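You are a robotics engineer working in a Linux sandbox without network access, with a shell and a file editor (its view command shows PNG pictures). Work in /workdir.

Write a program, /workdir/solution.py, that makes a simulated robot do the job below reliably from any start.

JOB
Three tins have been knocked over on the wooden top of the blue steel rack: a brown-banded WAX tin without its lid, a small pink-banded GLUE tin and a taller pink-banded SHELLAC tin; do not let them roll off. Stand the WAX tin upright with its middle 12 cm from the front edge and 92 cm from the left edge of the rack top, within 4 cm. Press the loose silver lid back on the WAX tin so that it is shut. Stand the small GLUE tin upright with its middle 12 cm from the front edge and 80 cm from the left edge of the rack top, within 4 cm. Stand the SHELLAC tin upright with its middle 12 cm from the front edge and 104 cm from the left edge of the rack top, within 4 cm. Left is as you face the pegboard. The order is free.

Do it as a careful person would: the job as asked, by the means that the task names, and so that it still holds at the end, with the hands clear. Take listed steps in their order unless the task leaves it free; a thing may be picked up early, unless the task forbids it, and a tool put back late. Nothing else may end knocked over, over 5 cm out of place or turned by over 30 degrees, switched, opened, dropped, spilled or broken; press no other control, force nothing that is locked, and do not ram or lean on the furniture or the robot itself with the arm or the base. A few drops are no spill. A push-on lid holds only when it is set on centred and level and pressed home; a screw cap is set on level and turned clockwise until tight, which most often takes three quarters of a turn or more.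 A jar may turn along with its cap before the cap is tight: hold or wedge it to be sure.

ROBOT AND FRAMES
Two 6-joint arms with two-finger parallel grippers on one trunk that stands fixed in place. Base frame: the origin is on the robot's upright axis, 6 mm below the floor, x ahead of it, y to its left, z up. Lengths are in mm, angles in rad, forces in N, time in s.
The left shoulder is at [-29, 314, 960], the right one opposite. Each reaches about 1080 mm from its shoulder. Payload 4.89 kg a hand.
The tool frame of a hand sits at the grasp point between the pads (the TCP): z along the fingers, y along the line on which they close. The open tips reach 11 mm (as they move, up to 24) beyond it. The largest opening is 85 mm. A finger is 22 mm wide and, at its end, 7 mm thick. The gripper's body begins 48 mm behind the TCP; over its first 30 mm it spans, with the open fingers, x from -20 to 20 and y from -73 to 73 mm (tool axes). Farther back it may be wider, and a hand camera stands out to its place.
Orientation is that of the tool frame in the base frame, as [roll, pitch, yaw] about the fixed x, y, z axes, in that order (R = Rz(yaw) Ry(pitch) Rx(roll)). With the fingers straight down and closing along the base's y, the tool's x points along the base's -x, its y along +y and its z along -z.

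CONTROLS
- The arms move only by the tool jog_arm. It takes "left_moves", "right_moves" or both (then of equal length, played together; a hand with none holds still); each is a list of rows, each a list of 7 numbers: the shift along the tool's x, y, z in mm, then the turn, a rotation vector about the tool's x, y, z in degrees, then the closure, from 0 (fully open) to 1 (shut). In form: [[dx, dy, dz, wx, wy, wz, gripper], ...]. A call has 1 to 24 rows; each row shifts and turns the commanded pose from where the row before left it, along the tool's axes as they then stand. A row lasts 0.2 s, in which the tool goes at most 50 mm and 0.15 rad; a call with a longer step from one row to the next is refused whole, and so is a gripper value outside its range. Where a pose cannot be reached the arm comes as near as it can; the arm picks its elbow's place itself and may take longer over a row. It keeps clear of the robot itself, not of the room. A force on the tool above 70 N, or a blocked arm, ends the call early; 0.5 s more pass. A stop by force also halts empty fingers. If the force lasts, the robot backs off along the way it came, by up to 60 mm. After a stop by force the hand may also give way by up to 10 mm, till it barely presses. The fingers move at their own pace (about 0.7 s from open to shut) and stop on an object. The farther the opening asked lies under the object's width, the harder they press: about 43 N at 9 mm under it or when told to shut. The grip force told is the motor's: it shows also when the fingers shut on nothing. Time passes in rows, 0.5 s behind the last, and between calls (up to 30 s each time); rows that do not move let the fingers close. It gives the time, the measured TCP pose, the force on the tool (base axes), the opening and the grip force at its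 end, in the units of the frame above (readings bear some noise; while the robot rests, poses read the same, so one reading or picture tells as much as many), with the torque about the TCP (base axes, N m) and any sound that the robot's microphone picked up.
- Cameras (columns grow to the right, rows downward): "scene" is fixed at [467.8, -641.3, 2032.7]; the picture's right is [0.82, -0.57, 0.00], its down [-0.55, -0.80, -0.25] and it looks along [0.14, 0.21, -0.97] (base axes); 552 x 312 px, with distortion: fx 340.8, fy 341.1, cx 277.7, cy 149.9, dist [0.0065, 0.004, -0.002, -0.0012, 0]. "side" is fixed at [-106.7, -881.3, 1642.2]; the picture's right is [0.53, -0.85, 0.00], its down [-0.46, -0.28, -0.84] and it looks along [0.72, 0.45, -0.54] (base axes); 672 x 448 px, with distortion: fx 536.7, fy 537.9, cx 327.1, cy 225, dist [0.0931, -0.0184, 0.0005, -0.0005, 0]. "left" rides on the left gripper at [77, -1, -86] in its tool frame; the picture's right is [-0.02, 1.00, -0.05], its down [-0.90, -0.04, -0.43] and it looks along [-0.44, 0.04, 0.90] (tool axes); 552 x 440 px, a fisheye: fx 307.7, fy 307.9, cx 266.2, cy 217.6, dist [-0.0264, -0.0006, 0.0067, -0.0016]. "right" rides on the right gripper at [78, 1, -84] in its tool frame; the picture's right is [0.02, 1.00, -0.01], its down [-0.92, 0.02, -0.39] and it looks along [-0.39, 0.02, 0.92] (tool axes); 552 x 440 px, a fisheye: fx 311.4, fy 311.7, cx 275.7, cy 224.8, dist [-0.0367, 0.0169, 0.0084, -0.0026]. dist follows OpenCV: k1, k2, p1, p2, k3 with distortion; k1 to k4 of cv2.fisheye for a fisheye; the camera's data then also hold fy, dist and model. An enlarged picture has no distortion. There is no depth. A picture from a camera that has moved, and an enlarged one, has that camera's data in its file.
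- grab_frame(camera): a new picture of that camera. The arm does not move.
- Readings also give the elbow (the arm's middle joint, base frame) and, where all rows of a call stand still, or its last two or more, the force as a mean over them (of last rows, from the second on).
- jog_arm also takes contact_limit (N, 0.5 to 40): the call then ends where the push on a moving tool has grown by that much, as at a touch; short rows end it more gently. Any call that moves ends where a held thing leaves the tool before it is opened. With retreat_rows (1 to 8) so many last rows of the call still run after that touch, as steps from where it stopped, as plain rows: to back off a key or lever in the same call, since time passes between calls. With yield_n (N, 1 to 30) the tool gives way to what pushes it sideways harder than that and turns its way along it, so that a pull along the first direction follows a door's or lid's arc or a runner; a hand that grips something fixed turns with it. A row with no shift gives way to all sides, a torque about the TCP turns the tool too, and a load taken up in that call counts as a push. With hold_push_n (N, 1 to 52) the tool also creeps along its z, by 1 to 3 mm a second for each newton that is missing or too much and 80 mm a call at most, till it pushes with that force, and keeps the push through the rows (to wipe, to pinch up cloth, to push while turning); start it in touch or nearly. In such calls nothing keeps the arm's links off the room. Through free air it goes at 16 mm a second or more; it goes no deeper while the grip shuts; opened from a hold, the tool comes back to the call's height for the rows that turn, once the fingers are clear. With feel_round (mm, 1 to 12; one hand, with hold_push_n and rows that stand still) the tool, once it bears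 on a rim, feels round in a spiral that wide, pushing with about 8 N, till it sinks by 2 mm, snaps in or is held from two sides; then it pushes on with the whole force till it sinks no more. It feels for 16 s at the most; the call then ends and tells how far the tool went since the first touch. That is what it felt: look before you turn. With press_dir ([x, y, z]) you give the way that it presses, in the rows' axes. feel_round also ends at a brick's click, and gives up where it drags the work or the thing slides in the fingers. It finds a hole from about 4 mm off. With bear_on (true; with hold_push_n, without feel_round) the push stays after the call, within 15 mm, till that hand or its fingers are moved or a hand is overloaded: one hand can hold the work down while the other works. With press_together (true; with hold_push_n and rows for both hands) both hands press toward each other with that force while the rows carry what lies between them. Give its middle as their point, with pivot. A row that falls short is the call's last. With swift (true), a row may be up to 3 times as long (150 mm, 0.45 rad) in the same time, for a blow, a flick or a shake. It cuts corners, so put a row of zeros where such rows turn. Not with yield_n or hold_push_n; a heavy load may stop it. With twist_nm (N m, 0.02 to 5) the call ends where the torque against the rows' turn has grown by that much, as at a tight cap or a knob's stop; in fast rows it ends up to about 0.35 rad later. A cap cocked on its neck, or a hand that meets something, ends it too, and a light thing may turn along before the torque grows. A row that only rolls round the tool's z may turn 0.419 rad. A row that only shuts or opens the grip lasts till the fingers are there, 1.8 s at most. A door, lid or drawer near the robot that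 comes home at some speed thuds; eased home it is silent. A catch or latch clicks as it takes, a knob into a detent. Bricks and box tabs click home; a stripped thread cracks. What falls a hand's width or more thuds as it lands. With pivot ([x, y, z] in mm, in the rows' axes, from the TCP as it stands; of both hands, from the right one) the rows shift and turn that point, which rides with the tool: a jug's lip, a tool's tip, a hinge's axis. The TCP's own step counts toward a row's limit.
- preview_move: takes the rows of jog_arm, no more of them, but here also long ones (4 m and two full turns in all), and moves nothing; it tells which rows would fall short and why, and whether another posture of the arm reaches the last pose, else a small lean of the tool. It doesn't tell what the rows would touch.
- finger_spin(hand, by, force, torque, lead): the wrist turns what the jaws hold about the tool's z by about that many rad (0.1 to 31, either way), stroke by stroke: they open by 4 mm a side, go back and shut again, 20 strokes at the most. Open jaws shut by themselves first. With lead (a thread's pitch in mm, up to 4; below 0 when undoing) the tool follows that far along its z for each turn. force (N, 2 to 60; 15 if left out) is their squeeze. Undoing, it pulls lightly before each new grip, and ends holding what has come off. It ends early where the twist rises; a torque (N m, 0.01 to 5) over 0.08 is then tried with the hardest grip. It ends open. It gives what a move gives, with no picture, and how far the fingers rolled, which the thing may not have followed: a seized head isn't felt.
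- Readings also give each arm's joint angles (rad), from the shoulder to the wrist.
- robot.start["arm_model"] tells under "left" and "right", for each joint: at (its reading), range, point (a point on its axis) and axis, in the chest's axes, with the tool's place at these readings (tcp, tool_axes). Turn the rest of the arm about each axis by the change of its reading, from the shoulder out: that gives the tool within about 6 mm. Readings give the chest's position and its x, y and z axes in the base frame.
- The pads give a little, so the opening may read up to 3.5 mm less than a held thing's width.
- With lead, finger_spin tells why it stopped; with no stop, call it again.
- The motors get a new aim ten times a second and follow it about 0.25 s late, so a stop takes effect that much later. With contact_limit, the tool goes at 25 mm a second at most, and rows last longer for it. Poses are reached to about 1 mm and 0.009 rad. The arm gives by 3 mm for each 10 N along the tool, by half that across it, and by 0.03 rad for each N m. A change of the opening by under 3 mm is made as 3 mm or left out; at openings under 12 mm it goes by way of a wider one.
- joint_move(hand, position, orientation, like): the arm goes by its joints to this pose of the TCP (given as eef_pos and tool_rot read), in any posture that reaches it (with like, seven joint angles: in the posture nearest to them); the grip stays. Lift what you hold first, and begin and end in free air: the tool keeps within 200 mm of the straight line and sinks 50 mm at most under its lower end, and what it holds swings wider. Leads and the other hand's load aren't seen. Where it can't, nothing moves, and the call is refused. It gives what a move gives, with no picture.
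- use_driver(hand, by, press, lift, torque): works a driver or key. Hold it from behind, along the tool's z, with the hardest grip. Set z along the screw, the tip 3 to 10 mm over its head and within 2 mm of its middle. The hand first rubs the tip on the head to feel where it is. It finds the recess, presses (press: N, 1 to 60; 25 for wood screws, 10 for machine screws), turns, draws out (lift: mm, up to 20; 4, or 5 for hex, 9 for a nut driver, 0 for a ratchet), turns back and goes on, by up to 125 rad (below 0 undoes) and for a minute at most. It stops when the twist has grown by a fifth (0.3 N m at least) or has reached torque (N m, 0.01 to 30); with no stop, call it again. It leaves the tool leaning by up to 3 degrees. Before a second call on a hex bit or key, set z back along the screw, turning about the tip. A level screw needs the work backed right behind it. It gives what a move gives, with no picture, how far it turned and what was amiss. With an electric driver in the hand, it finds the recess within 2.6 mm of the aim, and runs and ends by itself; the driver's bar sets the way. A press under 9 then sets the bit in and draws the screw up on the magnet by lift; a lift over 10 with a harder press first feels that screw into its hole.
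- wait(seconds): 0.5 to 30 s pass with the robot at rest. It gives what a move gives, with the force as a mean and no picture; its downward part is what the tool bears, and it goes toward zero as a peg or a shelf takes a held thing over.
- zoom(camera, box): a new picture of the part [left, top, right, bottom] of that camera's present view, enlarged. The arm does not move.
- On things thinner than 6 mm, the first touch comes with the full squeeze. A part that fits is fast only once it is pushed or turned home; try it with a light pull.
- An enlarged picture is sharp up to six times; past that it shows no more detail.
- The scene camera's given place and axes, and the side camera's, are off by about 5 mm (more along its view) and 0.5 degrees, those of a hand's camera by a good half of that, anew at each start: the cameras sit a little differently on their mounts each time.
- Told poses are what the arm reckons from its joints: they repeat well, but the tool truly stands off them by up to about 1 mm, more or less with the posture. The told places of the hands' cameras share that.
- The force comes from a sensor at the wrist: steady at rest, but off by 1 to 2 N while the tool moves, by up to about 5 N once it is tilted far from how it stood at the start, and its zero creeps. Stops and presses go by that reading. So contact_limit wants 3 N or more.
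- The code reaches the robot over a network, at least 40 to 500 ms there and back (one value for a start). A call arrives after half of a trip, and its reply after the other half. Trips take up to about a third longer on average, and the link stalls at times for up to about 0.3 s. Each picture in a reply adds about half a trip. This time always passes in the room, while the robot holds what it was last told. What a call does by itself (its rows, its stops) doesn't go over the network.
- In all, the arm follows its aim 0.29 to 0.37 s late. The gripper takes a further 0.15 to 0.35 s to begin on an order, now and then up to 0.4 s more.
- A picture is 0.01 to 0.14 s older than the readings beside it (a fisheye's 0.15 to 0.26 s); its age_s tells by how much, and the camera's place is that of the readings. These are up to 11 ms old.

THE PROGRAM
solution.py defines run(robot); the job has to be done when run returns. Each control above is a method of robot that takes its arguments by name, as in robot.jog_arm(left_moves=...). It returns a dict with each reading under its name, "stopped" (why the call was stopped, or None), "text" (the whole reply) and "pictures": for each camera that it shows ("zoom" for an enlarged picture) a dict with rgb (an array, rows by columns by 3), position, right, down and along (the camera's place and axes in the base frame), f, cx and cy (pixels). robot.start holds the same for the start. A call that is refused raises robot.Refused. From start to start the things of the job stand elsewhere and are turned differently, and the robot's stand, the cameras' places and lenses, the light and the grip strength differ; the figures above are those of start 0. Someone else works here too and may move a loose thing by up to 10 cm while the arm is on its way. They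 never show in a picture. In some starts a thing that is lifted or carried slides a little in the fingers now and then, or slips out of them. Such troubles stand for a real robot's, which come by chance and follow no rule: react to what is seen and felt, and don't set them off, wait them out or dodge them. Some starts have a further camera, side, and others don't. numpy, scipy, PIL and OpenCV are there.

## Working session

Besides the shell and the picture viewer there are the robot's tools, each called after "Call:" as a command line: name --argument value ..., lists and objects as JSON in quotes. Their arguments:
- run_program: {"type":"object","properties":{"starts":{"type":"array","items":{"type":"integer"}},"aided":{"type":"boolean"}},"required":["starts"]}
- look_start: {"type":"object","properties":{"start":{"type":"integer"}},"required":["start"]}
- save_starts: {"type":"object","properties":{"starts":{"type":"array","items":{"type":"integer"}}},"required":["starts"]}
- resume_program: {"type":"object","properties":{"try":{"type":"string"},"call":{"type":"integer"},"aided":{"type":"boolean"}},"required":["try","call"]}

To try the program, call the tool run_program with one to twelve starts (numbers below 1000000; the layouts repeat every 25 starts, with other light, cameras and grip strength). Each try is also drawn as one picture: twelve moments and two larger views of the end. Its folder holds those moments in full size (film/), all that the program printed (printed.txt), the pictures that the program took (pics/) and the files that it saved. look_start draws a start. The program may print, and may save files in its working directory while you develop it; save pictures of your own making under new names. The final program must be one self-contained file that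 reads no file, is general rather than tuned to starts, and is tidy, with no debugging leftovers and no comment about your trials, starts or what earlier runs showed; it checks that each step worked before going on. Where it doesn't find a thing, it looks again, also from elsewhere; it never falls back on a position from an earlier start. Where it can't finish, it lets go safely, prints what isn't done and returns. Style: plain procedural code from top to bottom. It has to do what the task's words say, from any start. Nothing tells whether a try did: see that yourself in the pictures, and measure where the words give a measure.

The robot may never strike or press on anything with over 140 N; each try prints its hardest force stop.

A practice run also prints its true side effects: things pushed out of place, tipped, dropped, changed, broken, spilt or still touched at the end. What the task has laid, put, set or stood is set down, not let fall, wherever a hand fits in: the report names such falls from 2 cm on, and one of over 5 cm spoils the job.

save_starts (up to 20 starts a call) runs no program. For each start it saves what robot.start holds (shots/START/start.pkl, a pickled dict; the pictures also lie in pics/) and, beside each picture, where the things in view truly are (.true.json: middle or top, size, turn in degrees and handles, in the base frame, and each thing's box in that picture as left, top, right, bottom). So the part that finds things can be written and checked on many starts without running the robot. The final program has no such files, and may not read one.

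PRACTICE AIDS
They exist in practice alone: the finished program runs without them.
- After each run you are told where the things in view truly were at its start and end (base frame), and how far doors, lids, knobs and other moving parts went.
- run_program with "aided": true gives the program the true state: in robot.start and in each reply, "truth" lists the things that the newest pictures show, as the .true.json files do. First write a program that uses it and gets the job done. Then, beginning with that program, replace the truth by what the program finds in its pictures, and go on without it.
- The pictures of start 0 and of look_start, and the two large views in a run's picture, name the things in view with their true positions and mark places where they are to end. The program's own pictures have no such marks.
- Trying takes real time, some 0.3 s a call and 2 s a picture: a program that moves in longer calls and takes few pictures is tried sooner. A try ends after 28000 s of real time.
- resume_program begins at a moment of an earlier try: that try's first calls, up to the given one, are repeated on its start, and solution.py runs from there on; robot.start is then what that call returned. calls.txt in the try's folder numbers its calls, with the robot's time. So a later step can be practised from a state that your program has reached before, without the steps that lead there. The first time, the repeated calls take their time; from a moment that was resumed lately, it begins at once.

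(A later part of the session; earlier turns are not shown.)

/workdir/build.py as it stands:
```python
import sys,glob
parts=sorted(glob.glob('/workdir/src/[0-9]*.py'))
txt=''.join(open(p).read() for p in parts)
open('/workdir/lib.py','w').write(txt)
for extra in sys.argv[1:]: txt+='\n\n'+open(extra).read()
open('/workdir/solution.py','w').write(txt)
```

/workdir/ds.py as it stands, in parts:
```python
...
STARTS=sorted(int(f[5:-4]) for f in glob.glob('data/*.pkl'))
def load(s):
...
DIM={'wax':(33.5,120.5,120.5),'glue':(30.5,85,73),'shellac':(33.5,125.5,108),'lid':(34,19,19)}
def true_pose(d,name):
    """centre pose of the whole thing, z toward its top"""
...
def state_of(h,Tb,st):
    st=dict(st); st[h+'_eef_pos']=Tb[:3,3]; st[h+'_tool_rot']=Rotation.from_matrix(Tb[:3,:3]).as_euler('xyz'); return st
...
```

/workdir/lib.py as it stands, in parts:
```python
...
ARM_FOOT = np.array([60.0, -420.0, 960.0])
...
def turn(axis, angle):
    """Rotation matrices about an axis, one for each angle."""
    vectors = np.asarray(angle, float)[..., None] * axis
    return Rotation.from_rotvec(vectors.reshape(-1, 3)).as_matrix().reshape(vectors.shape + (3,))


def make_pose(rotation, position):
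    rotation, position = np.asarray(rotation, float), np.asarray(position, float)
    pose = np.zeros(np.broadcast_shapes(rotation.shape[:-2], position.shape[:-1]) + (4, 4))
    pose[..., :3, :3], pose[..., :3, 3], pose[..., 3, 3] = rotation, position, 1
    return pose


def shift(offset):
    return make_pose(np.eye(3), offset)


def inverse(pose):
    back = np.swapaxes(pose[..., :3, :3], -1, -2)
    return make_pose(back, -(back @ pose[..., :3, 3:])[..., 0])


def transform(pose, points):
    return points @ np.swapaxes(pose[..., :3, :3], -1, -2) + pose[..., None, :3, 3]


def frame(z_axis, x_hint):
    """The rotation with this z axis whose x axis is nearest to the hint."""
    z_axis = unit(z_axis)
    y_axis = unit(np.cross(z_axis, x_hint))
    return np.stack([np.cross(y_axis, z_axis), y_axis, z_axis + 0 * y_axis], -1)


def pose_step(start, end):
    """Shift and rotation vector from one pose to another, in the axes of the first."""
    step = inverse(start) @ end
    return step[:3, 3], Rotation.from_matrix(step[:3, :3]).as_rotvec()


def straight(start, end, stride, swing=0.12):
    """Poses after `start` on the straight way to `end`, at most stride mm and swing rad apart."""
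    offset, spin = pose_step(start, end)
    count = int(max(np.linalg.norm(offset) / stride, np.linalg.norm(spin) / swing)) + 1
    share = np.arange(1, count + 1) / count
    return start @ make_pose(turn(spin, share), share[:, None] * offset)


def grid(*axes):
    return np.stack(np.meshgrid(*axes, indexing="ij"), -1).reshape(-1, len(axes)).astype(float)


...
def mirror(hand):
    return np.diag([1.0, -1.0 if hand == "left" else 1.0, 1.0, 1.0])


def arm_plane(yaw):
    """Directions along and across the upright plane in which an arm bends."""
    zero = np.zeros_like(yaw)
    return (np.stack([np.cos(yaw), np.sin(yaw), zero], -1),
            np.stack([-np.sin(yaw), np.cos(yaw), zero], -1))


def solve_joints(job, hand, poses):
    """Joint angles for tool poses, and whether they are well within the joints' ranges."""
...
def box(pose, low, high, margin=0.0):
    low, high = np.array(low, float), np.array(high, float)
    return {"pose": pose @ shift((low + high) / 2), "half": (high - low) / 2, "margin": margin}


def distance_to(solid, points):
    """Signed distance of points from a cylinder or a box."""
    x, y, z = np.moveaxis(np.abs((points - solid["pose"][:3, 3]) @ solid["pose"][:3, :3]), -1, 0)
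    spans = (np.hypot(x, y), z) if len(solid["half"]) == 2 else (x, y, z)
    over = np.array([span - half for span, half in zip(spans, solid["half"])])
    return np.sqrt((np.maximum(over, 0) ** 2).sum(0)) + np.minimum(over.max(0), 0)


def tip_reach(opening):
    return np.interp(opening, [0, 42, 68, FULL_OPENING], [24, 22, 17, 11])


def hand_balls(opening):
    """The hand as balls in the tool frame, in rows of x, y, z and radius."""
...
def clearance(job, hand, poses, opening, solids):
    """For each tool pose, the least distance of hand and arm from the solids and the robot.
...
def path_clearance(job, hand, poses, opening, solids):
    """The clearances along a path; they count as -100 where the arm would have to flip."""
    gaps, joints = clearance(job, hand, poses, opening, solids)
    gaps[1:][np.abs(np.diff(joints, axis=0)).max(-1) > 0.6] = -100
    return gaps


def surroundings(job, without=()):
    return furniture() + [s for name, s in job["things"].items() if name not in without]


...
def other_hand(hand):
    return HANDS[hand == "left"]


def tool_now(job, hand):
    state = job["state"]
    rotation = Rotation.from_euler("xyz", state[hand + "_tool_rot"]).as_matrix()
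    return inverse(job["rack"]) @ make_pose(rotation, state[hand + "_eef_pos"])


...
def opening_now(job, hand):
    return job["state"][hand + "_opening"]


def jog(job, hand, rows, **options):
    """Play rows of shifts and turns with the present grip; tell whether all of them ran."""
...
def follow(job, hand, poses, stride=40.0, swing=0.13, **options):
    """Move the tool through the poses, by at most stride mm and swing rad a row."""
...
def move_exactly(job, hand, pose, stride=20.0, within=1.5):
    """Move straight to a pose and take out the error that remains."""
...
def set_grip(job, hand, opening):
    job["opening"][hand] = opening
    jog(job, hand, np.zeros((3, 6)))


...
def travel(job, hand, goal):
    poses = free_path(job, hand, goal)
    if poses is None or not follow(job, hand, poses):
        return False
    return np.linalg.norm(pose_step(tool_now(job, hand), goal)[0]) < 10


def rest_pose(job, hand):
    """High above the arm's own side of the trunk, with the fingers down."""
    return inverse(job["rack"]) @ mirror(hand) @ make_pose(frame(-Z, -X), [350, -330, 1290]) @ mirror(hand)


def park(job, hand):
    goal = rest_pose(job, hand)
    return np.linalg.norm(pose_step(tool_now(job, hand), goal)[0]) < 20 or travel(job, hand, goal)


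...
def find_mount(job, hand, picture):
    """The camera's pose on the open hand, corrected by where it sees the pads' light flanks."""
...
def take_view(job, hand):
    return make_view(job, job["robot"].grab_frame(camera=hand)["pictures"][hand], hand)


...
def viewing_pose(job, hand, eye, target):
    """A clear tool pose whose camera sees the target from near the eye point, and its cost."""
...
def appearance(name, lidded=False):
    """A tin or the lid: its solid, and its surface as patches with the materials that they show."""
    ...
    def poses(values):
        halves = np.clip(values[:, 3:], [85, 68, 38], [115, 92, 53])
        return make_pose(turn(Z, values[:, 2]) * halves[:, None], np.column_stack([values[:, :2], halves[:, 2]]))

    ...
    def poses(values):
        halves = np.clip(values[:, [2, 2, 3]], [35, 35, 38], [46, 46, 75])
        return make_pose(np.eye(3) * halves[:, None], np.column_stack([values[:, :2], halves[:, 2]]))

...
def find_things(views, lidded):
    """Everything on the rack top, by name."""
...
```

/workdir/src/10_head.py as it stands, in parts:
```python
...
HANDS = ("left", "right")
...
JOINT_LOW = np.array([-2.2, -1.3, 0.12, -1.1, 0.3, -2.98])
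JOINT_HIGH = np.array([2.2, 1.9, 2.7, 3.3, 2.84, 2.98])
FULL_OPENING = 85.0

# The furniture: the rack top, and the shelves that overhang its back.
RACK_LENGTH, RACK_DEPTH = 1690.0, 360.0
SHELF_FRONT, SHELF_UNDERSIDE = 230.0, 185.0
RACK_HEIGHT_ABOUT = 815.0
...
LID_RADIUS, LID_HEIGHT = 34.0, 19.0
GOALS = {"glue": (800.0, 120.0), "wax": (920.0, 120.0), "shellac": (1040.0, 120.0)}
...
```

```bash
cd /workdir && cat > src/80_plan.py <<'E'


# ---------------------------------------------------------------- planning a move

def ways_to_hold(name, solid):
    """Tool poses, in a thing's own frame, that grip it across its axis; and what each costs."""
    radius, half = solid["half"]
    tip, own = tip_reach(2 * radius), dict(solid, pose=np.eye(4))
    palm = np.vstack([hand_balls(2 * radius), hand_balls(FULL_OPENING)])
    palm = palm[palm[:, 2] < -42]
    axis = np.outer(np.arange(-half, half), Z)
    holds, costs = [], []
    for degrees, side in itertools.product(range(0, 181, 15), (1, -1)):
        lean = np.radians(degrees)
        rotation = turn(Y, -lean) @ frame(-Z, side * X)
        if name == "lid":
            if degrees <= 45:
                pad_end = (PAD_OVER_TOP - half + 11 * np.sin(lean)) * Z + 8 * np.sin(lean) * X
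                holds.append(make_pose(rotation, pad_end) @ shift(-tip * Z))
                costs.append(2.0 * degrees)
            continue
        for level in np.arange(half - 12, 11 - half, -8):
            for back in (0, 4, 8):
                hold = make_pose(rotation, level * Z) @ shift(-back * Z)
                if (distance_to(own, transform(hold, palm[:, :3])) - palm[:, 3]).min() > 4:
                    x, _, z = transform(inverse(hold), axis).T
                    touched = axis[(np.abs(x) < 11) & (z < tip) & (z > tip - 37), 2]
                    on_body = touched < solid["rings"][-1] + 6
                    if on_body.sum() >= 12:
                        holds.append(hold)
                        costs.append(3 * max(0, 22 - on_body.sum()) + 3 * (~on_body).sum()
                                     + 0.5 * abs(touched.mean() - 5) + 2.5 * back)
                    break
    return np.array(holds), np.array(costs)


def backed_off(poses, distance=STAND_OFF):
    return poses @ shift(-np.multiply.outer(distance, Z))


def access_cost(job, hand, poses, width, solids):
    """What it costs to reach straight in to each grip pose, and the opening to do it with."""
    best, openings = np.full(len(poses), np.inf), np.zeros(len(poses))
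    for opening, extra in ((FULL_OPENING, 0), (width + 9, 30)):
        gaps, strain = np.full(len(poses), 100.0), np.zeros(len(poses))
        gaps[best < 40] = -100
        for distance in np.array([0, 1, 0.2, 0.45, 0.7]) * STAND_OFF:
            left = gaps > 0
            gap, joints = clearance(job, hand, backed_off(poses[left], distance), opening, solids)
            gaps[left] = np.minimum(gaps[left], gap)
            spare = np.minimum(joints - JOINT_LOW, JOINT_HIGH - joints)
            strain[left] = np.maximum(strain[left], np.maximum(0, 0.35 - spare).sum(-1))
        cost = np.where(gaps > 0, 500 / (np.clip(gaps, 0, 25) + 2) + 120 * strain + extra, np.inf)
        openings[cost < best] = opening
        best = np.minimum(best, cost)
    return best, openings


def thing_gaps(solid, poses, solids):
    """How far a cylinder in each of the poses is from each of the solids."""
    radius, half = solid["half"]
    angles, levels = grid(np.arange(24) * np.pi / 12, np.linspace(-half, half, int(half / 9) + 2)).T
    points = transform(poses, radius * arm_plane(angles)[0] + np.outer(levels, Z))
    return np.stack([distance_to(other, points).min(-1) - other["margin"] for other in solids], -1)


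def carry_path(job, hand, name, hold, start, end, attempts=60):
    """Poses of a held thing from where it is to just above where it goes, low over the top; or None."""
    solid, solids = job["things"][name], surroundings(job, [name])
    ends, width = np.array([start, end]), 2 * solid["half"][0]
    end_gaps = np.column_stack([thing_gaps(solid, ends, solids),
                                clearance(job, hand, ends @ hold, width, solids)[0]])
    offset, spin = pose_step(start, end)
    random, best, lowest = np.random.default_rng(0), None, np.inf
    for attempt in range(attempts):
        freedom = attempt / attempts
        shares = np.sort(random.uniform(0, 1, 2))
        turns = np.sort(np.clip(shares + freedom * random.normal(0, 0.5, 2), 0, 1))
        between = start @ make_pose(turn(spin, turns), np.outer(shares, offset))
        between[:, :3, 3] += CARRY_HEIGHT * Z + freedom * random.uniform([-50, -110, -20], [50, 70, 190], (2, 3))
        lifted = shift(CARRY_HEIGHT * Z + freedom * random.uniform([-30, -30, 0], [30, 15, 90])) @ start
        stops = [start, lifted, *between, shift(CARRY_HEIGHT * Z) @ end]
        path = np.concatenate([straight(a, b, 10) for a, b in zip(stops, stops[1:])])
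        away = np.linalg.norm(path[:, None, :3, 3] - ends[:, :3, 3], axis=-1)
        needed = np.minimum(16, (end_gaps - 1.5 + 0.12 * np.maximum(away[..., None] - 40, 0)).min(1))
        gaps = thing_gaps(solid, path, solids)
        cost = (1 + gaps[:, 0] / 50 + np.maximum(0, 70 - path[:, 1, 3]) / 15).sum()
        if cost < lowest and (gaps >= needed[:, :-1]).all():
            if (path_clearance(job, hand, path @ hold, width, solids) >= np.maximum(needed[:, -1], -8)).all():
                best, lowest = path, cost
    return best


def plan_move(job, name, targets, target_costs):
    """The cheapest way for one hand to take a thing to one of the target poses, or None."""
    solid, solids = job["things"][name], surroundings(job, [name])
    holds, hold_costs = ways_to_hold(name, solid)
    width, spins = 2 * solid["half"][0], make_pose(turn(Z, np.arange(36) * np.pi / 18), np.zeros(3))
    room = thing_gaps(solid, targets, solids[1:]).min(-1)
    if name != "lid":
        targets, target_costs = targets[room > 5], (target_costs + 4 * np.maximum(0, 18 - room))[room > 5]
    starts, ends = solid["pose"] @ spins, (targets[:, None] @ spins[::2]).reshape(-1, 4, 4)

    def costs(hand, poses, hold, obstacles):
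        grips = poses @ hold
        slant = np.abs(grips[:, 2, 1])
        cost, opening = np.full(len(poses), np.inf), np.zeros(len(poses))
        level = (slant < 0.55) & (grips[:, 2, 2] < 0.1)
        cost[level], opening[level] = access_cost(job, hand, grips[level], width, obstacles)
        return cost + 250 * slant ** 2, opening

    options = []
    for hand, (hold, hold_cost) in itertools.product(HANDS, zip(holds, hold_costs)):
        pick_costs, pick_openings = costs(hand, starts, hold, solids)
        if len(ends) == 0 or pick_costs.min() == np.inf:
            continue
        put_costs, put_openings = costs(hand, ends, hold, solids)
        pick_joints, put_joints = (solve_joints(job, hand, poses @ hold)[0] for poses in (starts, ends))
        total = (hold_cost + pick_costs[:, None] + put_costs + np.repeat(target_costs, 18)
                 + 8 * np.linalg.norm(pick_joints[:, None] - put_joints, axis=-1))
        i, k = np.unravel_index(total.argmin(), total.shape)
        if total[i, k] < np.inf:
            options.append({"cost": total[i, k], "name": name, "hand": hand, "hold": hold, "start": starts[i],
                            "end": ends[k], "openings": (pick_openings[i], put_openings[k])})
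    for move in sorted(options, key=lambda option: option["cost"])[:12]:
        if carry_path(job, move["hand"], name, move["hold"], move["start"], move["end"]) is not None:
            return move
    return None


def plan_to_goal(job, name):
    """Plan to stand a tin on its place, or a little beside it where something is in the way."""
    offsets = np.vstack([np.zeros(3), 20 * arm_plane(np.arange(6) * np.pi / 3)[0]])
    middle = np.array([*GOALS[name], job["things"][name]["half"][1]])
    return plan_move(job, name, shift(middle + offsets), 3 * np.linalg.norm(offsets, axis=-1))


def lid_seat(wax):
    return shift(wax["pose"][:3, 3] + (wax["half"][1] + LID_HEIGHT / 2) * Z)


def plan_lid(job):
    return plan_move(job, "lid", lid_seat(job["things"]["wax"])[None], np.zeros(1))
E
python - <<'E'
import re
p='/workdir/src/10_head.py'; s=open(p).read()
s=s.replace("FULL_OPENING = 85.0\n","FULL_OPENING = 85.0\n\n# Where the hand waits before a grip, how high things are carried, how low the pads go beside the lid.\nSTAND_OFF, CARRY_HEIGHT, PAD_OVER_TOP = 75.0, 35.0, 3.0\n")
open(p,'w').write(s)
E
cat > t_plan.py <<'E'
from ds import *
import time,sys
def load_job(s):
    d=load(s); job=pickle.load(open(f'/tmp/job{s}.pkl','rb')); M=inverse(job['rack'])@d['rack']
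    for n in DIM:
        Q=M@true_pose(d,n)
        if n not in job['things'] or np.linalg.norm((job['things'][n]['pose']-Q)[:3,3])>8: job['things'][n]=dict(appearance(n)[0],pose=Q)
    t=d['T']['wicks box']; h=np.array(t['size'])/2
    job['things']['carton']=box(M@make_pose(turn(Z,np.radians(t['ryaw'])),t['c']),-h,h,2)
    for h in HANDS: job['state']=state_of(h,job['rack']@rest_pose(job,h),job['state'])
    return job
def desc(job,m):
    if not m: return 'NONE'
    H=m['hold']; so=surroundings(job,[m['name']]); g=[clearance(job,m['hand'],(m[k]@H)[None],o,so)[0][0] for k,o in zip(('start','end'),m['openings'])]
    p=carry_path(job,m['hand'],m['name'],H,m['start'],m['end'])
    return f"{m['hand'][0]} c{m['cost']:.0f} a{np.degrees(np.arccos(-H[2,2])):.0f} x{H[2,0]:+.0f} z{H[2,3]:.0f} roll{np.degrees(np.arcsin((m['start']@H)[2,1])):.0f} o{m['openings'][0]:.0f} g{g[0]:.0f},{g[1]:.0f} h{p[:,2,3].max():.0f}"
if __name__=='__main__':
  for s in [int(a) for a in sys.argv[1:]] or STARTS:
    job=load_job(s); o=f'{s:2d} '; t0=time.time()
    for n in ('shellac','wax','lid','glue'):
        m=plan_lid(job) if n=='lid' else plan_to_goal(job,n)
        o+=f'{n[0]}: {desc(job,m)} | '
        if m: job['things'][n]=dict(job['things'][n],pose=m['end'])
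    print(o,f'{time.time()-t0:.0f}s',flush=True)
E
python build.py && python t_plan.py
```

```text
 0 s: r c55 a60 x+1 z3 roll0 o85 g21,52 h98 | w: r c56 a30 x-0 z32 roll0 o85 g29,50 h188 | l: r c72 a0 x+0 z10 roll0 o85 g12,14 h169 | g: r c41 a0 x+0 z6 roll0 o85 g38,37 h174 |  8s
 1 s: r c67 a0 x+0 z27 roll0 o85 g33,45 h104 | w: r c56 a30 x-0 z32 roll0 o85 g28,50 h189 | l: r c74 a0 x+0 z10 roll0 o85 g11,14 h169 | g: r c41 a0 x+0 z6 roll0 o85 g36,32 h179 |  8s
 2 s: r c70 a60 x-1 z11 roll0 o85 g11,27 h100 | w: NONE | l: l c131 a30 x-0 z14 roll0 o85 g8,27 h134 | g: r c55 a45 x+1 z14 roll0 o85 g17,21 h109 |  6s
 3 s: r c52 a60 x-1 z11 roll0 o85 g29,28 h100 | w: r c56 a30 x-0 z32 roll0 o85 g29,38 h189 | l: l c116 a15 x+0 z13 roll0 o85 g8,15 h167 | g: r c44 a45 x-1 z14 roll0 o85 g40,39 h169 |  8s
 4 s: r c77 a45 x-1 z32 roll0 o85 g19,71 h104 | w: l c77 a30 x-0 z32 roll0 o85 g12,34 h99 | l: l c97 a15 x-0 z13 roll0 o85 g13,15 h170 | g: r c52 a45 x-1 z14 roll0 o85 g24,27 h84 |  8s
 5 s: r c157 a60 x-1 z35 roll0 o85 g5,53 h99 | w: l c58 a30 x-0 z32 roll0 o85 g27,32 h184 | l: l c127 a15 x+0 z13 roll0 o85 g6,15 h167 | g: r c44 a45 x-1 z14 roll0 o85 g42,27 h167 |  7s
 6 s: r c86 a30 x-0 z30 roll0 o85 g23,71 h110 | w: NONE | l: r c124 a15 x-0 z13 roll0 o85 g9,10 h283 | g: r c47 a45 x+1 z14 roll0 o85 g25,43 h172 |  8s
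 7 s: r c67 a0 x+0 z27 roll0 o85 g26,37 h101 | w: r c56 a30 x-0 z32 roll0 o85 g30,50 h187 | l: r c78 a0 x+0 z10 roll0 o85 g10,14 h168 | g: r c41 a0 x+0 z6 roll0 o85 g37,28 h167 |  8s
 8 s: r c53 a60 x+1 z3 roll0 o85 g15,40 h101 | w: r c55 a30 x-0 z32 roll0 o85 g26,50 h185 | l: r c102 a15 x-0 z13 roll0 o85 g11,15 h169 | g: l c48 a45 x+1 z14 roll0 o85 g43,23 h175 |  8s
 9 s: r c66 a60 x-1 z27 roll0 o85 g14,36 h100 | w: NONE | l: l c144 a30 x-0 z14 roll0 o85 g13,9 h254 | g: r c44 a45 x+1 z14 roll0 o85 g33,43 h166 |  9s
10 s: r c82 a60 x-1 z11 roll0 o85 g8,29 h98 | w: r c56 a30 x-0 z32 roll0 o85 g31,38 h185 | l: l c107 a15 x+0 z13 roll0 o85 g10,15 h168 | g: r c44 a45 x-1 z14 roll0 o85 g43,39 h167 |  8s
11 s: r c64 a60 x+1 z3 roll0 o85 g22,52 h98 | w: r c55 a30 x-0 z32 roll0 o85 g29,38 h188 | l: l c104 a15 x+0 z13 roll0 o85 g11,15 h169 | g: r c44 a45 x-1 z14 roll0 o85 g43,38 h170 |  9s
12 s: r c85 a60 x+1 z11 roll10 o85 g12,60 h98 | w: r c85 a30 x-0 z40 roll0 o85 g14,50 h186 | l: r c81 a0 x+0 z10 roll0 o85 g9,14 h168 | g: r c41 a0 x+0 z6 roll0 o85 g37,28 h168 |  8s
13 s: r c69 a60 x+1 z3 roll10 o85 g16,52 h98 | w: r c85 a45 x+1 z32 roll-10 o85 g14,42 h95 | l: r c72 a0 x+0 z10 roll0 o85 g11,14 h169 | g: r c107 a45 x+1 z4 roll-10 o85 g16,33 h78 |  7s
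14 s: r c65 a0 x+0 z27 roll0 o85 g26,45 h103 | w: r c166 a45 x+1 z48 roll-10 o85 g3,54 h95 | l: r c73 a0 x+0 z10 roll0 o85 g11,14 h169 | g: r c61 a45 x+1 z14 roll0 o85 g18,43 h79 |  7s
15 s: r c67 a60 x-1 z19 roll0 o85 g21,29 h99 | w: r c58 a60 x+1 z8 roll0 o85 g21,31 h95 | l: l c97 a15 x-0 z13 roll0 o85 g13,15 h170 | g: r c64 a15 x+0 z10 roll0 o85 g19,23 h85 |  9s
16 s: r c68 a0 x+0 z27 roll0 o85 g27,45 h102 | w: r c92 a45 x+1 z48 roll0 o85 g11,36 h127 | l: r c70 a0 x+0 z10 roll0 o85 g12,14 h169 | g: r c48 a0 x+0 z6 roll0 o85 g17,29 h83 |  7s
17 s: r c52 a60 x+1 z3 roll0 o85 g21,40 h101 | w: r c56 a30 x-0 z32 roll0 o85 g29,38 h195 | l: l c105 a15 x+0 z13 roll0 o85 g11,15 h169 | g: r c44 a45 x-1 z14 roll0 o85 g41,39 h175 |  8s
18 s: r c142 a45 x+1 z32 roll0 o85 g7,63 h98 | w: r c49 a60 x+1 z8 roll0 o85 g24,18 h181 | l: r c105 a15 x-0 z13 roll0 o85 g11,15 h169 | g: l c97 a45 x-1 z9 roll0 o85 g18,11 h198 |  8s
19 s: r c76 a0 x+0 z27 roll0 o85 g16,45 h101 | w: r c165 a60 x+1 z8 roll-20 o85 g4,47 h95 | l: r c75 a0 x+0 z10 roll0 o85 g10,14 h169 | g: r c64 a45 x+1 z14 roll0 o85 g16,43 h79 |  10s
21 s: r c57 a60 x-1 z11 roll0 o85 g26,29 h98 | w: r c85 a60 x+1 z8 roll-10 o85 g13,42 h95 | l: l c100 a15 x-0 z13 roll0 o85 g12,15 h165 | g: r c56 a45 x-1 z14 roll0 o85 g24,27 h80 |  9s
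22 s: r c74 a0 x+0 z27 roll0 o85 g19,45 h103 | w: NONE | l: r c115 a15 x-0 z13 roll0 o85 g10,12 h259 | g: r c53 a45 x+1 z14 roll0 o85 g24,43 h177 |  9s
23 s: r c63 a60 x-1 z19 roll0 o85 g30,29 h100 | w: NONE | l: l c127 a30 x-0 z14 roll0 o85 g14,15 h264 | g: r c45 a45 x+1 z14 roll0 o85 g32,43 h174 |  9s
24 s: r c79 a45 x+1 z32 roll0 o85 g17,71 h105 | w: r c56 a30 x-0 z32 roll0 o85 g27,52 h187 | l: r c69 a0 x+0 z10 roll0 o85 g13,14 h170 | g: r c41 a0 x+0 z6 roll0 o85 g37,37 h168 |  9s
45 s: l c90 a45 x-1 z32 roll0 o85 g16,60 h101 | w: r c56 a30 x-0 z32 roll0 o85 g28,38 h188 | l: l c100 a15 x-0 z13 roll0 o85 g12,15 h169 | g: r c45 a45 x-1 z14 roll0 o85 g41,27 h172 |  8s
```

```bash
cd /workdir && cat > dev/common.py <<'E'
def truth_of(job, reply):
    T={}
    for t in reply.get('truth',[]):
        if 'centre' in t:
            t=dict(t); t['c']=transform(inverse(job['rack']),np.array([t['centre']],float))[0]; T[t['name']]=t
    return T

def aided_job(robot):
    st=robot.start
    r=[t for t in st['truth'] if t['name']=='steel rack top'][0]
    R=turn(Z,np.radians(r['yaw'])); rack=make_pose(R,np.array(r['top'])-R@[845,180,0])
    job=dict(robot=robot,state=st,rack=np.eye(4),opening={h:85. for h in HANDS},things={})
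    job['mount']={h:find_mount(job,h,st['pictures'][h]) for h in HANDS}
    job['rack']=rack
    job['things']['unseen']=box(np.eye(4),[0,0,0],[1690,360,230])
    views=[]
    for eye,target in [((480,-110,420),(600,130,30)),((700,40,470),(720,120,30)),((880,-130,400),(820,130,30)),((1080,30,450),(1150,120,0))]:
        h='left' if eye[0]<600 else 'right' if eye[0]>800 else min(HANDS,key=lambda h:np.linalg.norm(transform(inverse(rack)@mirror(h),ARM_FOOT[None])[0]-eye))
        park(job,other_hand(h)); P,cost=viewing_pose(job,h,eye,np.array(target)); travel(job,h,P); views.append(take_view(job,h))
    job['things']=find_things(views,False)
    return job
E
cat > dev/lid1.py <<'E'
def run(robot):
    import pickle
    np.set_printoptions(suppress=True,precision=1,linewidth=200)
    job=aided_job(robot); shots=[]
    def snap(tag,h):
        r=robot.grab_frame(camera=h); T=truth_of(job,r)
        shots.append((tag,h,r['pictures'][h],dict(job['state']),T))
        print(tag,{n:(t['c'],t['tilt'],t['size']) for n,t in T.items() if n.startswith('wax')}, tool_now(job,h)[:3,3], opening_now(job,h), job['state'][h+'_wrist_force'])
        return T
    def pick(m):
        h=m['hand']; park(job,other_hand(h)); g=m['start']@m['hold']
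        print(travel(job,h,backed_off(g))); snap('pre',h)
        follow(job,h,[g],5,contact_limit=5); snap('at',h); set_grip(job,h,0); snap('shut',h)
        p=carry_path(job,h,m['name'],m['hold'],m['start'],m['end']); follow(job,h,p@m['hold'],20,.08); return h,snap('over',h)
    m=plan_to_goal(job,'wax'); h,T=pick(m)
    follow(job,h,[shift(-10*Z)@m['end']@m['hold']],1.5,contact_limit=5); print(job['state']['text']); snap('down',h)
    set_grip(job,h,85); follow(job,h,[backed_off(tool_now(job,h))],15); T=snap('off',h)
    job['things']['wax']['pose']=shift(T['wax tin']['c'])
    m=plan_lid(job); h,T=pick(m)
    err=T['wax tin lid']['c']-job['things']['wax']['pose'][:3,3]
    move_exactly(job,h,shift(-err*[1,1,0])@tool_now(job,h),within=.5); snap('centred',h)
    follow(job,h,[shift(-45*Z)@tool_now(job,h)],1.5,contact_limit=4); print(job['state']['text']); snap('down',h)
    for f in (8,15,25,35,50):
        jog(job,h,np.zeros((8,6)),hold_push_n=f); print(f,job['state']['text'].split('\n')[0:3], [ (k,v) for k,v in job['state'].items() if not k.startswith(('left','right','chest','text','truth','pict'))]); snap('press%d'%f,h)
    print(job['state']['text'])
    set_grip(job,h,85); follow(job,h,[backed_off(tool_now(job,h))],15); snap('off',h)
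    P,c=viewing_pose(job,h,(920,-80,220),np.array([920,120,110])); travel(job,h,P); snap('side',h)
    pickle.dump(dict(shots=shots,rack=job['rack'],mount=job['mount'],things=job['things']),open('shots.pkl','wb'))
E
python build.py dev/common.py dev/lid1.py
```

```text
(no output)
```

Call:
run_program --starts '[0]' --aided true

```text
start 0: the program ran to its end; ended at 97 s after 53 calls; force stops 0; side effects: none; picture: runs/008_start0/film.png
truly, at the start (base frame, mm): wax tin middle [715.0, -246.0, 969.0], turned -90.0 degrees; steel rack top top [730.0, -434.0, 821.0], turned -90.0 degrees; glue tin middle [630.0, -246.0, 945.0], turned -90.0 degrees; shellac tin middle [660.0, -822.0, 855.0], turned -94.0 degrees; glue tin lid middle [630.0, -246.0, 988.0], turned -90.0 degrees
truly, at the end (base frame, mm): wax tin middle [671.0, -510.0, 881.0], turned -125.0 degrees; steel rack top top [730.0, -434.0, 821.0], turned -90.0 degrees; glue tin middle [630.0, -246.0, 945.0], turned -90.0 degrees; shellac tin middle [660.0, -822.0, 855.0], turned -94.0 degrees; wax tin lid middle [671.0, -510.0, 951.0], turned -93.0 degrees; chalk paint tin middle [845.0, -474.0, 1085.0], turned 4.0 degrees; glue tin lid middle [630.0, -246.0, 988.0], turned -90.0 degrees; chalk paint tin lid middle [845.0, -474.0, 1147.0], turned 4.0 degrees; chalk paint tin middle [853.0, -616.0, 1085.0], turned -78.0 degrees; chalk paint tin lid middle [853.0, -616.0, 1147.0], turned -78.0 degrees; chalk paint tin middle [847.0, -347.0, 1085.0], turned -52.0 degrees; shellac tin lid middle [660.0, -759.0, 855.0], turned -94.0 degrees; chalk paint tin lid middle [847.0, -347.0, 1147.0], turned -52.0 degrees; chalk paint tin middle [842.0, -714.0, 1085.0],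 turned -33.0 degrees; chalk paint tin lid middle [842.0, -714.0, 1147.0], turned -33.0 degrees; webbing roll middle [854.0, -513.0, 1309.0], turned 123.0 degrees
truly, parts that move: white pail bail turns from 0 (shut) to 236 (open) degrees: -0 at the start, -0 to -0 on the way, -0 at the end
.8 143.7] 67.7 [0.7, 4.0, 8.0]
15 ['t: 80.8', 'left_eef_pos: [350.2, 330.2, 1290.1]', 'left_tool_rot: [-3.14, 0.002, 3.14]'] [('stopped', None), ('t', 80.8)]
press15 {'wax tin': (array([921., 120.,  60.]), 0, [67.0, 67.0, 120.0]), 'wax tin lid': (array([921., 120., 131.]), 0, [68.0, 68.0, 19.0])} [921.3 119.2 143.6] 67.7 [-1.2, 2.8, 15.1]
25 ['t: 83.5', 'left_eef_pos: [349.9, 330.5, 1290.1]', 'left_tool_rot: [-3.138, 0.002, 3.14]'] [('stopped', None), ('t', 83.5), ('heard', 'snap')]
press25 {'wax tin': (array([921., 120.,  60.]), 0, [67.0, 67.0, 120.0]), 'wax tin lid': (array([921., 120., 130.]), 0, [68.0, 68.0, 19.0])} [920.8 119.  142.6] 67.7 [-2.6, 6.1, 26.5]
35 ['t: 86.2', 'left_eef_pos: [349.5, 330.6, 1290.1]', 'left_tool_rot: [-3.138, 0.002, 3.14]'] [('stopped', None), ('t', 86.2)]
press35 {'wax tin': (array([921., 120.,  60.]), 0, [67.0, 67.0, 120.0]), 'wax tin lid': (array([921., 120., 130.]), 0, [68.0, 68.0, 19.0])} [920.8 119.  140.7] 67.7 [-3.7, 5.3, 34.4]
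50 ['t: 88.9', 'left_eef_pos: [349.6, 330.5, 1290.0]', 'left_tool_rot: [-3.138, 0.002, 3.14]'] [('stopped', None), ('t', 88.9)]
press50 {'wax tin': (array([921., 120.,  60.]), 0, [67.0, 67.0, 120.0]), 'wax tin lid': (array([921., 120., 130.]), 0, [68.0, 68.0, 19.0])} [921.1 120.1 116.3] 67.0 [0.5, 2.1, 34.0]
t: 88.9
left_eef_pos: [349.6, 330.5, 1290.0]
left_tool_rot: [-3.138, 0.002, 3.14]
left_wrist_force: [-0.1, -0.4, 0.4]
left_mean force: [-0.14, -0.39, 0.23]
left_moment: [0.06, 0.0, 0.0]
left_opening: 85.3
left_finger_force: 0.1
left_joint angles: [-0.157, -0.419, 0.0, 1.503, 1.082, 1.569, -0.159]
left_elbow: [-109.9, 386.1, 1347.9]
right_eef_pos: [670.1, -510.1, 937.3]
right_tool_rot: [-3.14, 0.012, 2.96]
right_wrist_force: [0.5, 2.1, 34.0]
right_mean force: [-0.54, 3.87, 34.19]
right_moment: [-0.01, -0.03, -0.24]
right_opening: 67.0
right_finger_force: 42.9
right_joint angles: [-0.367, 0.365, 0.0, 1.682, 2.058, 1.569, -0.185]
right_elbow: [204.0, -468.1, 1356.8]
right joints allow a turn about the tool's z of: [3.142, -2.793]
chest position: [-0.8, 0.6, 960.0]
chest axes: [[1.0, 0.0, 0.0008], [0.0, 1.0, -0.0006], [-0.0008, 0.0006, 1.0]]
off {'wax tin': (array([921., 121.,  60.]), 0, [67.0, 67.0, 120.0]), 'wax tin lid': (array([921., 121., 130.]), 0, [68.0, 68.0, 19.0])} [921.2 118.5 174. ] 85.3 [0.1, 1.3, -0.1]
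side {'wax tin': (array([921., 121.,  60.]), 0, [67.0, 67.0, 120.0]), 'wax tin lid': (array([921., 121., 130.]), 0, [68.0, 68.0, 19.0])} [925.5  29.7 228.8] 85.3 [-0.1, 0.6, -0.9]
```

```bash
cd /workdir && grep -v "^left_\|^chest\|elbow\|joint" runs/008_start0/printed.txt | cut -c1-260 | head -50
```

```text
True
pre {'wax tin': (array([657., 165., 148.]), 0, [67.0, 67.0, 120.0])} [647.9 126.4 248.8] 85.3 [0.2, 0.9, -0.8]
at {'wax tin': (array([657., 165., 148.]), 0, [67.0, 67.0, 120.0]), 'wax tin lid': (array([853.,  50.,  10.]), 0, [68.0, 68.0, 19.0])} [658.3 164.5 184.4] 85.3 [-0.5, 0.6, -0.5]
shut {'wax tin': (array([658., 165., 148.]), 0, [67.0, 67.0, 120.0]), 'wax tin lid': (array([853.,  50.,  10.]), 0, [68.0, 68.0, 19.0])} [658.1 164.5 184.7] 64.8 [0.2, 0.5, -0.4]
over {'wax tin': (array([920., 119.,  90.]), 0, [67.0, 67.0, 120.0]), 'wax tin lid': (array([853.,  50.,  10.]), 0, [68.0, 68.0, 19.0])} [919.8 118.5 127.1] 64.8 [-0.1, -0.9, -5.6]
t: 45.6
right_eef_pos: [669.2, -509.4, 917.8]
right_tool_rot: [3.141, 0.523, 2.273]
right_wrist_force: [0.6, 0.3, -4.0]
right_moment: [-0.03, -0.03, -0.09]
right_opening: 64.8
right_finger_force: 42.6
stopped in row 24 (right hand): the force on the tool changed by as much as was asked; the commanded pose now lies on the row's line, as far along as the tool got
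down {'wax tin': (array([921., 120.,  60.]), 0, [67.0, 67.0, 120.0]), 'wax tin lid': (array([853.,  50.,  10.]), 0, [68.0, 68.0, 19.0])} [920.4 119.2  96.8] 64.8 [0.6, 0.3, -4.0]
off {'wax tin': (array([921., 120.,  60.]), 0, [67.0, 67.0, 120.0]), 'wax tin lid': (array([853.,  50.,  10.]), 0, [68.0, 68.0, 19.0])} [891.7  95.  161.8] 85.3 [0.4, 0.3, -2.1]
True
pre {'wax tin': (array([921., 120.,  60.]), 0, [67.0, 67.0, 120.0]), 'wax tin lid': (array([853.,  50.,  10.]), 0, [68.0, 68.0, 19.0])} [854.   48.7  96.5] 85.3 [-0.7, 0.9, 0.4]
at {'wax tin': (array([921., 120.,  60.]), 0, [67.0, 67.0, 120.0]), 'wax tin lid': (array([853.,  50.,  10.]), 0, [68.0, 68.0, 19.0])} [853.6  48.7  21.3] 85.3 [0.8, 1.4, 0.0]
shut {'wax tin': (array([921., 120.,  60.]), 0, [67.0, 67.0, 120.0]), 'wax tin lid': (array([854.,  50.,  10.]), 0, [68.0, 68.0, 19.0])} [853.6  48.7  21.8] 67.7 [1.5, 1.1, 2.0]
over {'wax tin': (array([921., 120.,  60.]), 0, [67.0, 67.0, 120.0]), 'wax tin lid': (array([921., 122., 162.]), 0, [68.0, 68.0, 19.0])} [921.6 120.9 174.3] 67.7 [-0.4, 1.0, 0.0]
centred {'wax tin': (array([921., 120.,  60.]), 0, [67.0, 67.0, 120.0]), 'wax tin lid': (array([921., 119., 163.]), 0, [68.0, 68.0, 19.0])} [921.1 118.3 174.7] 67.7 [0.0, 1.4, 0.0]
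t: 75.4
right_eef_pos: [668.8, -510.3, 965.0]
right_tool_rot: [3.138, -0.002, 2.97]
right_wrist_force: [0.4, 2.0, 0.7]
right_moment: [-0.18, -0.02, 0.0]
right_opening: 67.7
right_finger_force: 42.7
stopped in row 23 (right hand): the force on the tool changed by as much as was asked; the commanded pose now lies on the row's line, as far along as the tool got
down {'wax tin': (array([921., 120.,  60.]), 0, [67.0, 67.0, 120.0]), 'wax tin lid': (array([921., 120., 132.]), 0, [68.0, 68.0, 19.0])} [921.3 118.8 144. ] 67.7 [0.4, 2.0, 0.7]
8 ['t: 78.1', 'left_eef_pos: [350.4, 330.1, 1290.1]', 'left_tool_rot: [-3.14, 0.002, 3.14]'] [('stopped', None), ('t', 78.1)]
press8 {'wax tin': (array([921., 120.,  60.]), 0, [67.0, 67.0, 120.0]), 'wax tin lid': (array([921., 120., 132.]), 0, [68.0, 68.0, 19.0])} [921.4 118.8 143.7] 67.7 [0.7, 4.0, 8.0]
15 ['t: 80.8', 'left_eef_pos: [350.2, 330.2, 1290.1]', 'left_tool_rot: [-3.14, 0.002, 3.14]'] [('stopped', None), ('t', 80.8)]
press15 {'wax tin': (array([921., 120.,  60.]), 0, [67.0, 67.0, 120.0]), 'wax tin lid': (array([921., 120., 131.]), 0, [68.0, 68.0, 19.0])} [921.3 119.2 143.6] 67.7 [-1.2, 2.8, 15.1]
25 ['t: 83.5', 'left_eef_pos: [349.9, 330.5, 1290.1]', 'left_tool_rot: [-3.138, 0.002, 3.14]'] [('stopped', None), ('t', 83.5), ('heard', 'snap')]
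press25 {'wax tin': (array([921., 120.,  60.]), 0, [67.0, 67.0, 120.0]), 'wax tin lid': (array([921., 120., 130.]), 0, [68.0, 68.0, 19.0])} [920.8 119.  142.6] 67.7 [-2.6, 6.1, 26.5]
35 ['t: 86.2', 'left_eef_pos: [349.5, 330.6, 1290.1]', 'left_tool_rot: [-3.138, 0.002, 3.14]'] [('stopped', None), ('t', 86.2)]
press35 {'wax tin': (array([921., 120.,  60.]), 0, [67.0, 67.0, 120.0]), 'wax tin lid': (array([921., 120., 130.]), 0, [68.0, 68.0, 19.0])} [920.8 119.  140.7] 67.7 [-3.7, 5.3, 34.4]
50 ['t: 88.9', 'left_eef_pos: [349.6, 330.5, 1290.0]', 'left_tool_rot: [-3.138, 0.002, 3.14]'] [('stopped', None), ('t', 88.9)]
press50 {'wax tin': (array([921., 120.,  60.]), 0, [67.0, 67.0, 120.0]), 'wax tin lid': (array([921., 120., 130.]), 0, [68.0, 68.0, 19.0])} [921.1 120.1 116.3] 67.0 [0.5, 2.1, 34.0]
t: 88.9
right_eef_pos: [670.1, -510.1, 937.3]
right_tool_rot: [-3.14, 0.012, 2.96]
right_wrist_force: [0.5, 2.1, 34.0]
right_mean force: [-0.54, 3.87, 34.19]
right_moment: [-0.01, -0.03, -0.24]
right_opening: 67.0
right_finger_force: 42.9
off {'wax tin': (array([921., 121.,  60.]), 0, [67.0, 67.0, 120.0]), 'wax tin lid': (array([921., 121., 130.]), 0, [68.0, 68.0, 19.0])} [921.2 118.5 174. ] 85.3 [0.1, 1.3, -0.1]
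side {'wax tin': (array([921., 121.,  60.]), 0, [67.0, 67.0, 120.0]), 'wax tin lid': (array([921., 121., 130.]), 0, [68.0, 68.0, 19.0])} [925.5  29.7 228.8] 85.3 [-0.1, 0.6, -0.9]
```

View /workdir/runs/008_start0/film.png

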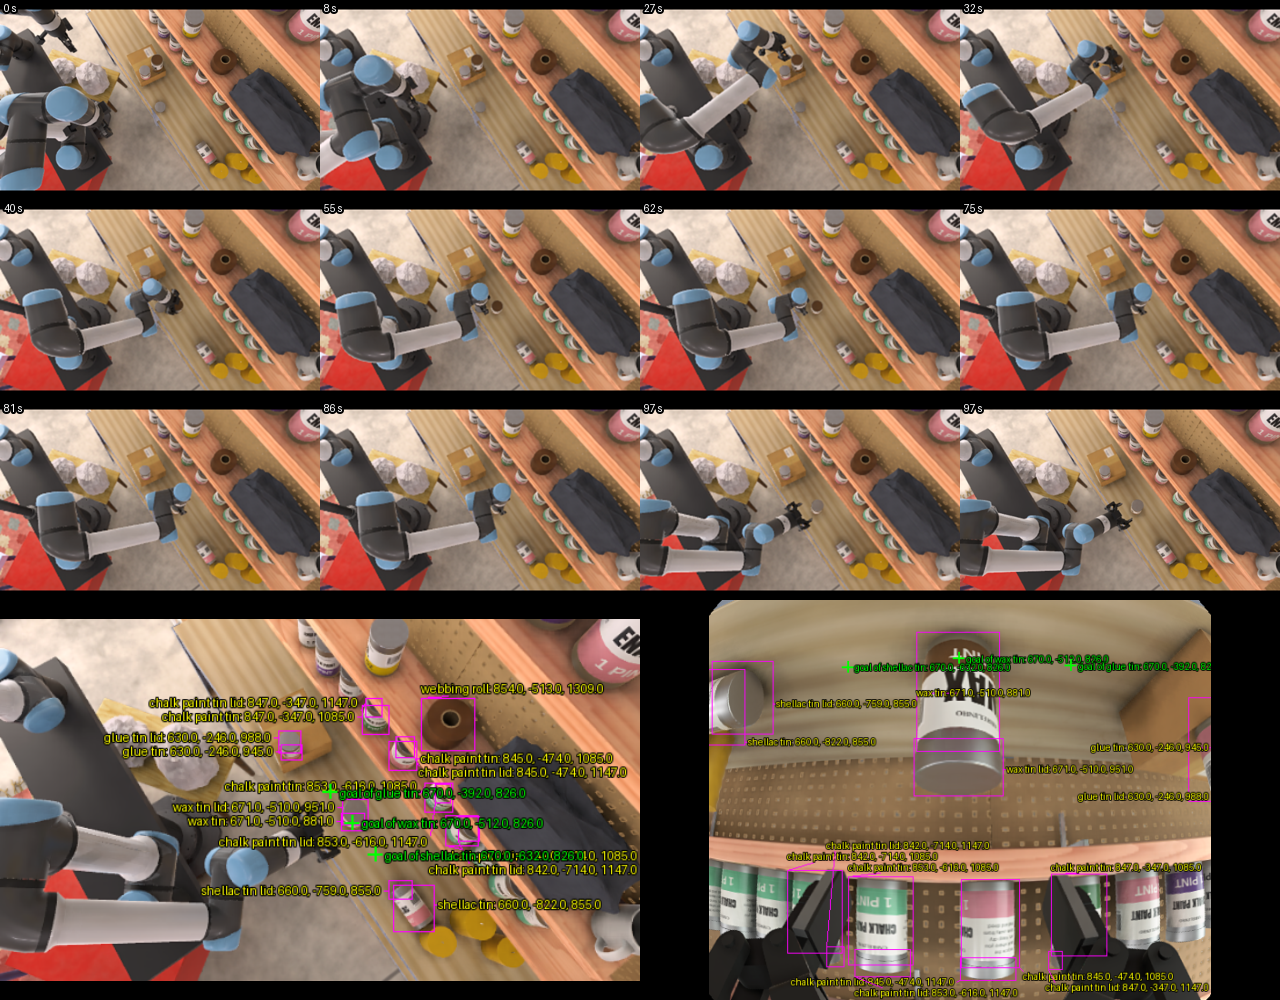

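```bash
cd /workdir && sed -n 28,42p runs/008_start0/calls.txt | cut -c1-150; cat > dev/lid2.py <<'E'
def run(robot):
    import pickle
    np.set_printoptions(suppress=True,precision=1,linewidth=200)
    job=dict(robot=robot,state=robot.wait(seconds=.5),rack=np.array(RACK),opening={'left':85.,'right':0.},things={}); h='right'
    def snap(tag):
        r=robot.grab_frame(camera=h); T=truth_of(job,r)
        print(tag,[(t['c'],t['tilt']) for n,t in T.items() if n.startswith('wax')], tool_now(job,h)[:3,3], job['state'][h+'_wrist_force'],job['state'].get('heard'))
    c=shift(-24*Z)@tool_now(job,h)
    for off in (10,7,5,4,3,2,1):
        move_exactly(job,h,c@shift(off*X),within=.5); snap('over %d'%off)
        follow(job,h,[shift(-15*Z)@tool_now(job,h)],1.5,contact_limit=4)
        jog(job,h,np.zeros((8,6)),hold_push_n=27); snap('press')
        if job['state'].get('heard'): break
        follow(job,h,[shift(8*Z)@tool_now(job,h)],5)
    for k in range(3):
        follow(job,h,[shift(3*Z)@tool_now(job,h)],1); job['state']=robot.wait(seconds=.5); snap('pull')
    follow(job,h,[shift(-15*Z)@tool_now(job,h)],1.5,contact_limit=4); set_grip(job,h,85)
E
python - <<'E'
import pickle
d=pickle.load(open('/workdir/runs/008_start0/shots.pkl','rb'))
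open('/workdir/dev/rack0.py','w').write('RACK='+repr(d['rack'].tolist())+'\n')
E
python build.py dev/common.py dev/rack0.py dev/lid2.py
```

```text
28 59.8 s grab_frame
29 61.9 s jog_arm
30 62.1 s grab_frame
31 65.9 s jog_arm
32 66.0 s grab_frame
33 67.3 s jog_arm
34 68.5 s jog_arm
35 69.7 s jog_arm
36 69.9 s grab_frame
37 75.4 s jog_arm
38 75.6 s grab_frame
39 78.1 s jog_arm
40 78.3 s grab_frame
41 80.8 s jog_arm
42 81.0 s grab_frame
```

Call:
resume_program --try "008_start0" --call 36 --aided true

```text
start 0: the program ran to its end; ended at 156 s after 64 calls; force stops 0; side effects: the hand isn't clear of tin lid; picture: runs/009_start0/film.png
truly, at the start (base frame, mm): wax tin middle [715.0, -246.0, 969.0], turned -90.0 degrees; steel rack top top [730.0, -434.0, 821.0], turned -90.0 degrees; glue tin middle [630.0, -246.0, 945.0], turned -90.0 degrees; shellac tin middle [660.0, -822.0, 855.0], turned -94.0 degrees; glue tin lid middle [630.0, -246.0, 988.0], turned -90.0 degrees
truly, at the end (base frame, mm): wax tin middle [667.0, -511.0, 881.0], turned -123.0 degrees; steel rack top top [730.0, -434.0, 821.0], turned -90.0 degrees; glue tin middle [630.0, -246.0, 945.0], turned -90.0 degrees; shellac tin middle [660.0, -822.0, 855.0], turned -94.0 degrees; wax tin lid middle [667.0, -511.0, 951.0], turned -93.0 degrees; chalk paint tin middle [845.0, -474.0, 1085.0], turned 4.0 degrees; chalk paint tin middle [853.0, -616.0, 1085.0], turned -78.0 degrees; chalk paint tin lid middle [845.0, -474.0, 1147.0], turned 4.0 degrees; glue tin lid middle [630.0, -246.0, 988.0], turned -90.0 degrees; shellac tin lid middle [660.0, -759.0, 855.0], turned -94.0 degrees; chalk paint tin middle [847.0, -347.0, 1085.0], turned -52.0 degrees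; chalk paint tin lid middle [853.0, -616.0, 1147.0], turned -78.0 degrees; chalk paint tin middle [842.0, -714.0, 1085.0], turned -33.0 degrees; chalk paint tin lid middle [847.0, -347.0, 1147.0], turned -52.0 degrees; chalk paint tin lid middle [842.0, -714.0, 1147.0], turned -33.0 degrees; chalk paint tin middle [844.0, -242.0, 1085.0], turned -96.0 degrees
truly, parts that move: white pail bail turns from 0 (shut) to 236 (open) degrees: -0 at the start, -0 to -0 on the way, -0 at the end
over 10 [(array([921., 120.,  60.]), 0), (array([919., 110., 139.]), 0)] [919.5 108.8 150.8] [0.3, 1.1, 1.3] None
press [(array([921., 120.,  60.]), 0), (array([920., 110., 130.]), 0)] [919.8 109.1 141.8] [-0.1, 3.6, 26.6] None
over 7 [(array([921., 120.,  60.]), 0), (array([920., 112., 139.]), 1)] [920.1 111.4 150.7] [-0.3, 0.6, -0.3] None
press [(array([921., 120.,  60.]), 0), (array([920., 113., 130.]), 0)] [920.4 112.2 141.4] [-3.2, 2.7, 25.3] None
over 5 [(array([921., 120.,  60.]), 0), (array([921., 115., 140.]), 1)] [920.8 113.4 151.5] [0.1, 2.0, -0.4] None
press [(array([921., 120.,  60.]), 0), (array([921., 115., 130.]), 0)] [920.6 114.1 140.7] [-4.4, 0.1, 26.2] None
over 4 [(array([921., 120.,  60.]), 0), (array([921., 115., 141.]), 1)] [920.8 114.5 151. ] [-0.2, 1.3, -0.3] None
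press [(array([921., 120.,  60.]), 0), (array([921., 116., 130.]), 0)] [920.7 115.  140.2] [-3.3, 1.7, 25.7] None
over 3 [(array([921., 120.,  60.]), 0), (array([921., 116., 141.]), 1)] [920.6 115.2 150.6] [0.3, 1.1, -0.7] None
press [(array([921., 120.,  60.]), 0), (array([921., 117., 130.]), 0)] [921.  116.3 139.5] [-0.7, -0.2, 25.6] None
over 2 [(array([921., 120.,  60.]), 0), (array([921., 118., 142.]), 1)] [921.4 116.9 150.9] [-0.2, 1.1, -0.3] None
press [(array([921., 120.,  60.]), 0), (array([921., 118., 130.]), 0)] [920.8 116.7 139. ] [-5.4, 3.0, 27.1] None
over 1 [(array([921., 117.,  73.]), 1), (array([921., 118., 143.]), 1)] [921.  117.1 151.8] [0.2, 1.6, -4.4] None
press [(array([921., 117.,  60.]), 0), (array([921., 117., 131.]), 0)] [921.1 116.4 139.6] [-6.6, 2.1, 23.2] None
pull [(array([921., 117.,  61.]), 0), (array([921., 118., 131.]), 0)] [920.9 116.7 139.7] [0.4, 1.3, 0.5] None
pull [(array([921., 117.,  62.]), 1), (array([921., 118., 132.]), 1)] [921.2 116.9 141.5] [0.4, 1.3, -4.1] None
pull [(array([921., 117.,  65.]), 1), (array([921., 118., 135.]), 1)] [921.4 117.2 144.4] [0.6, 1.4, -4.7] None
```

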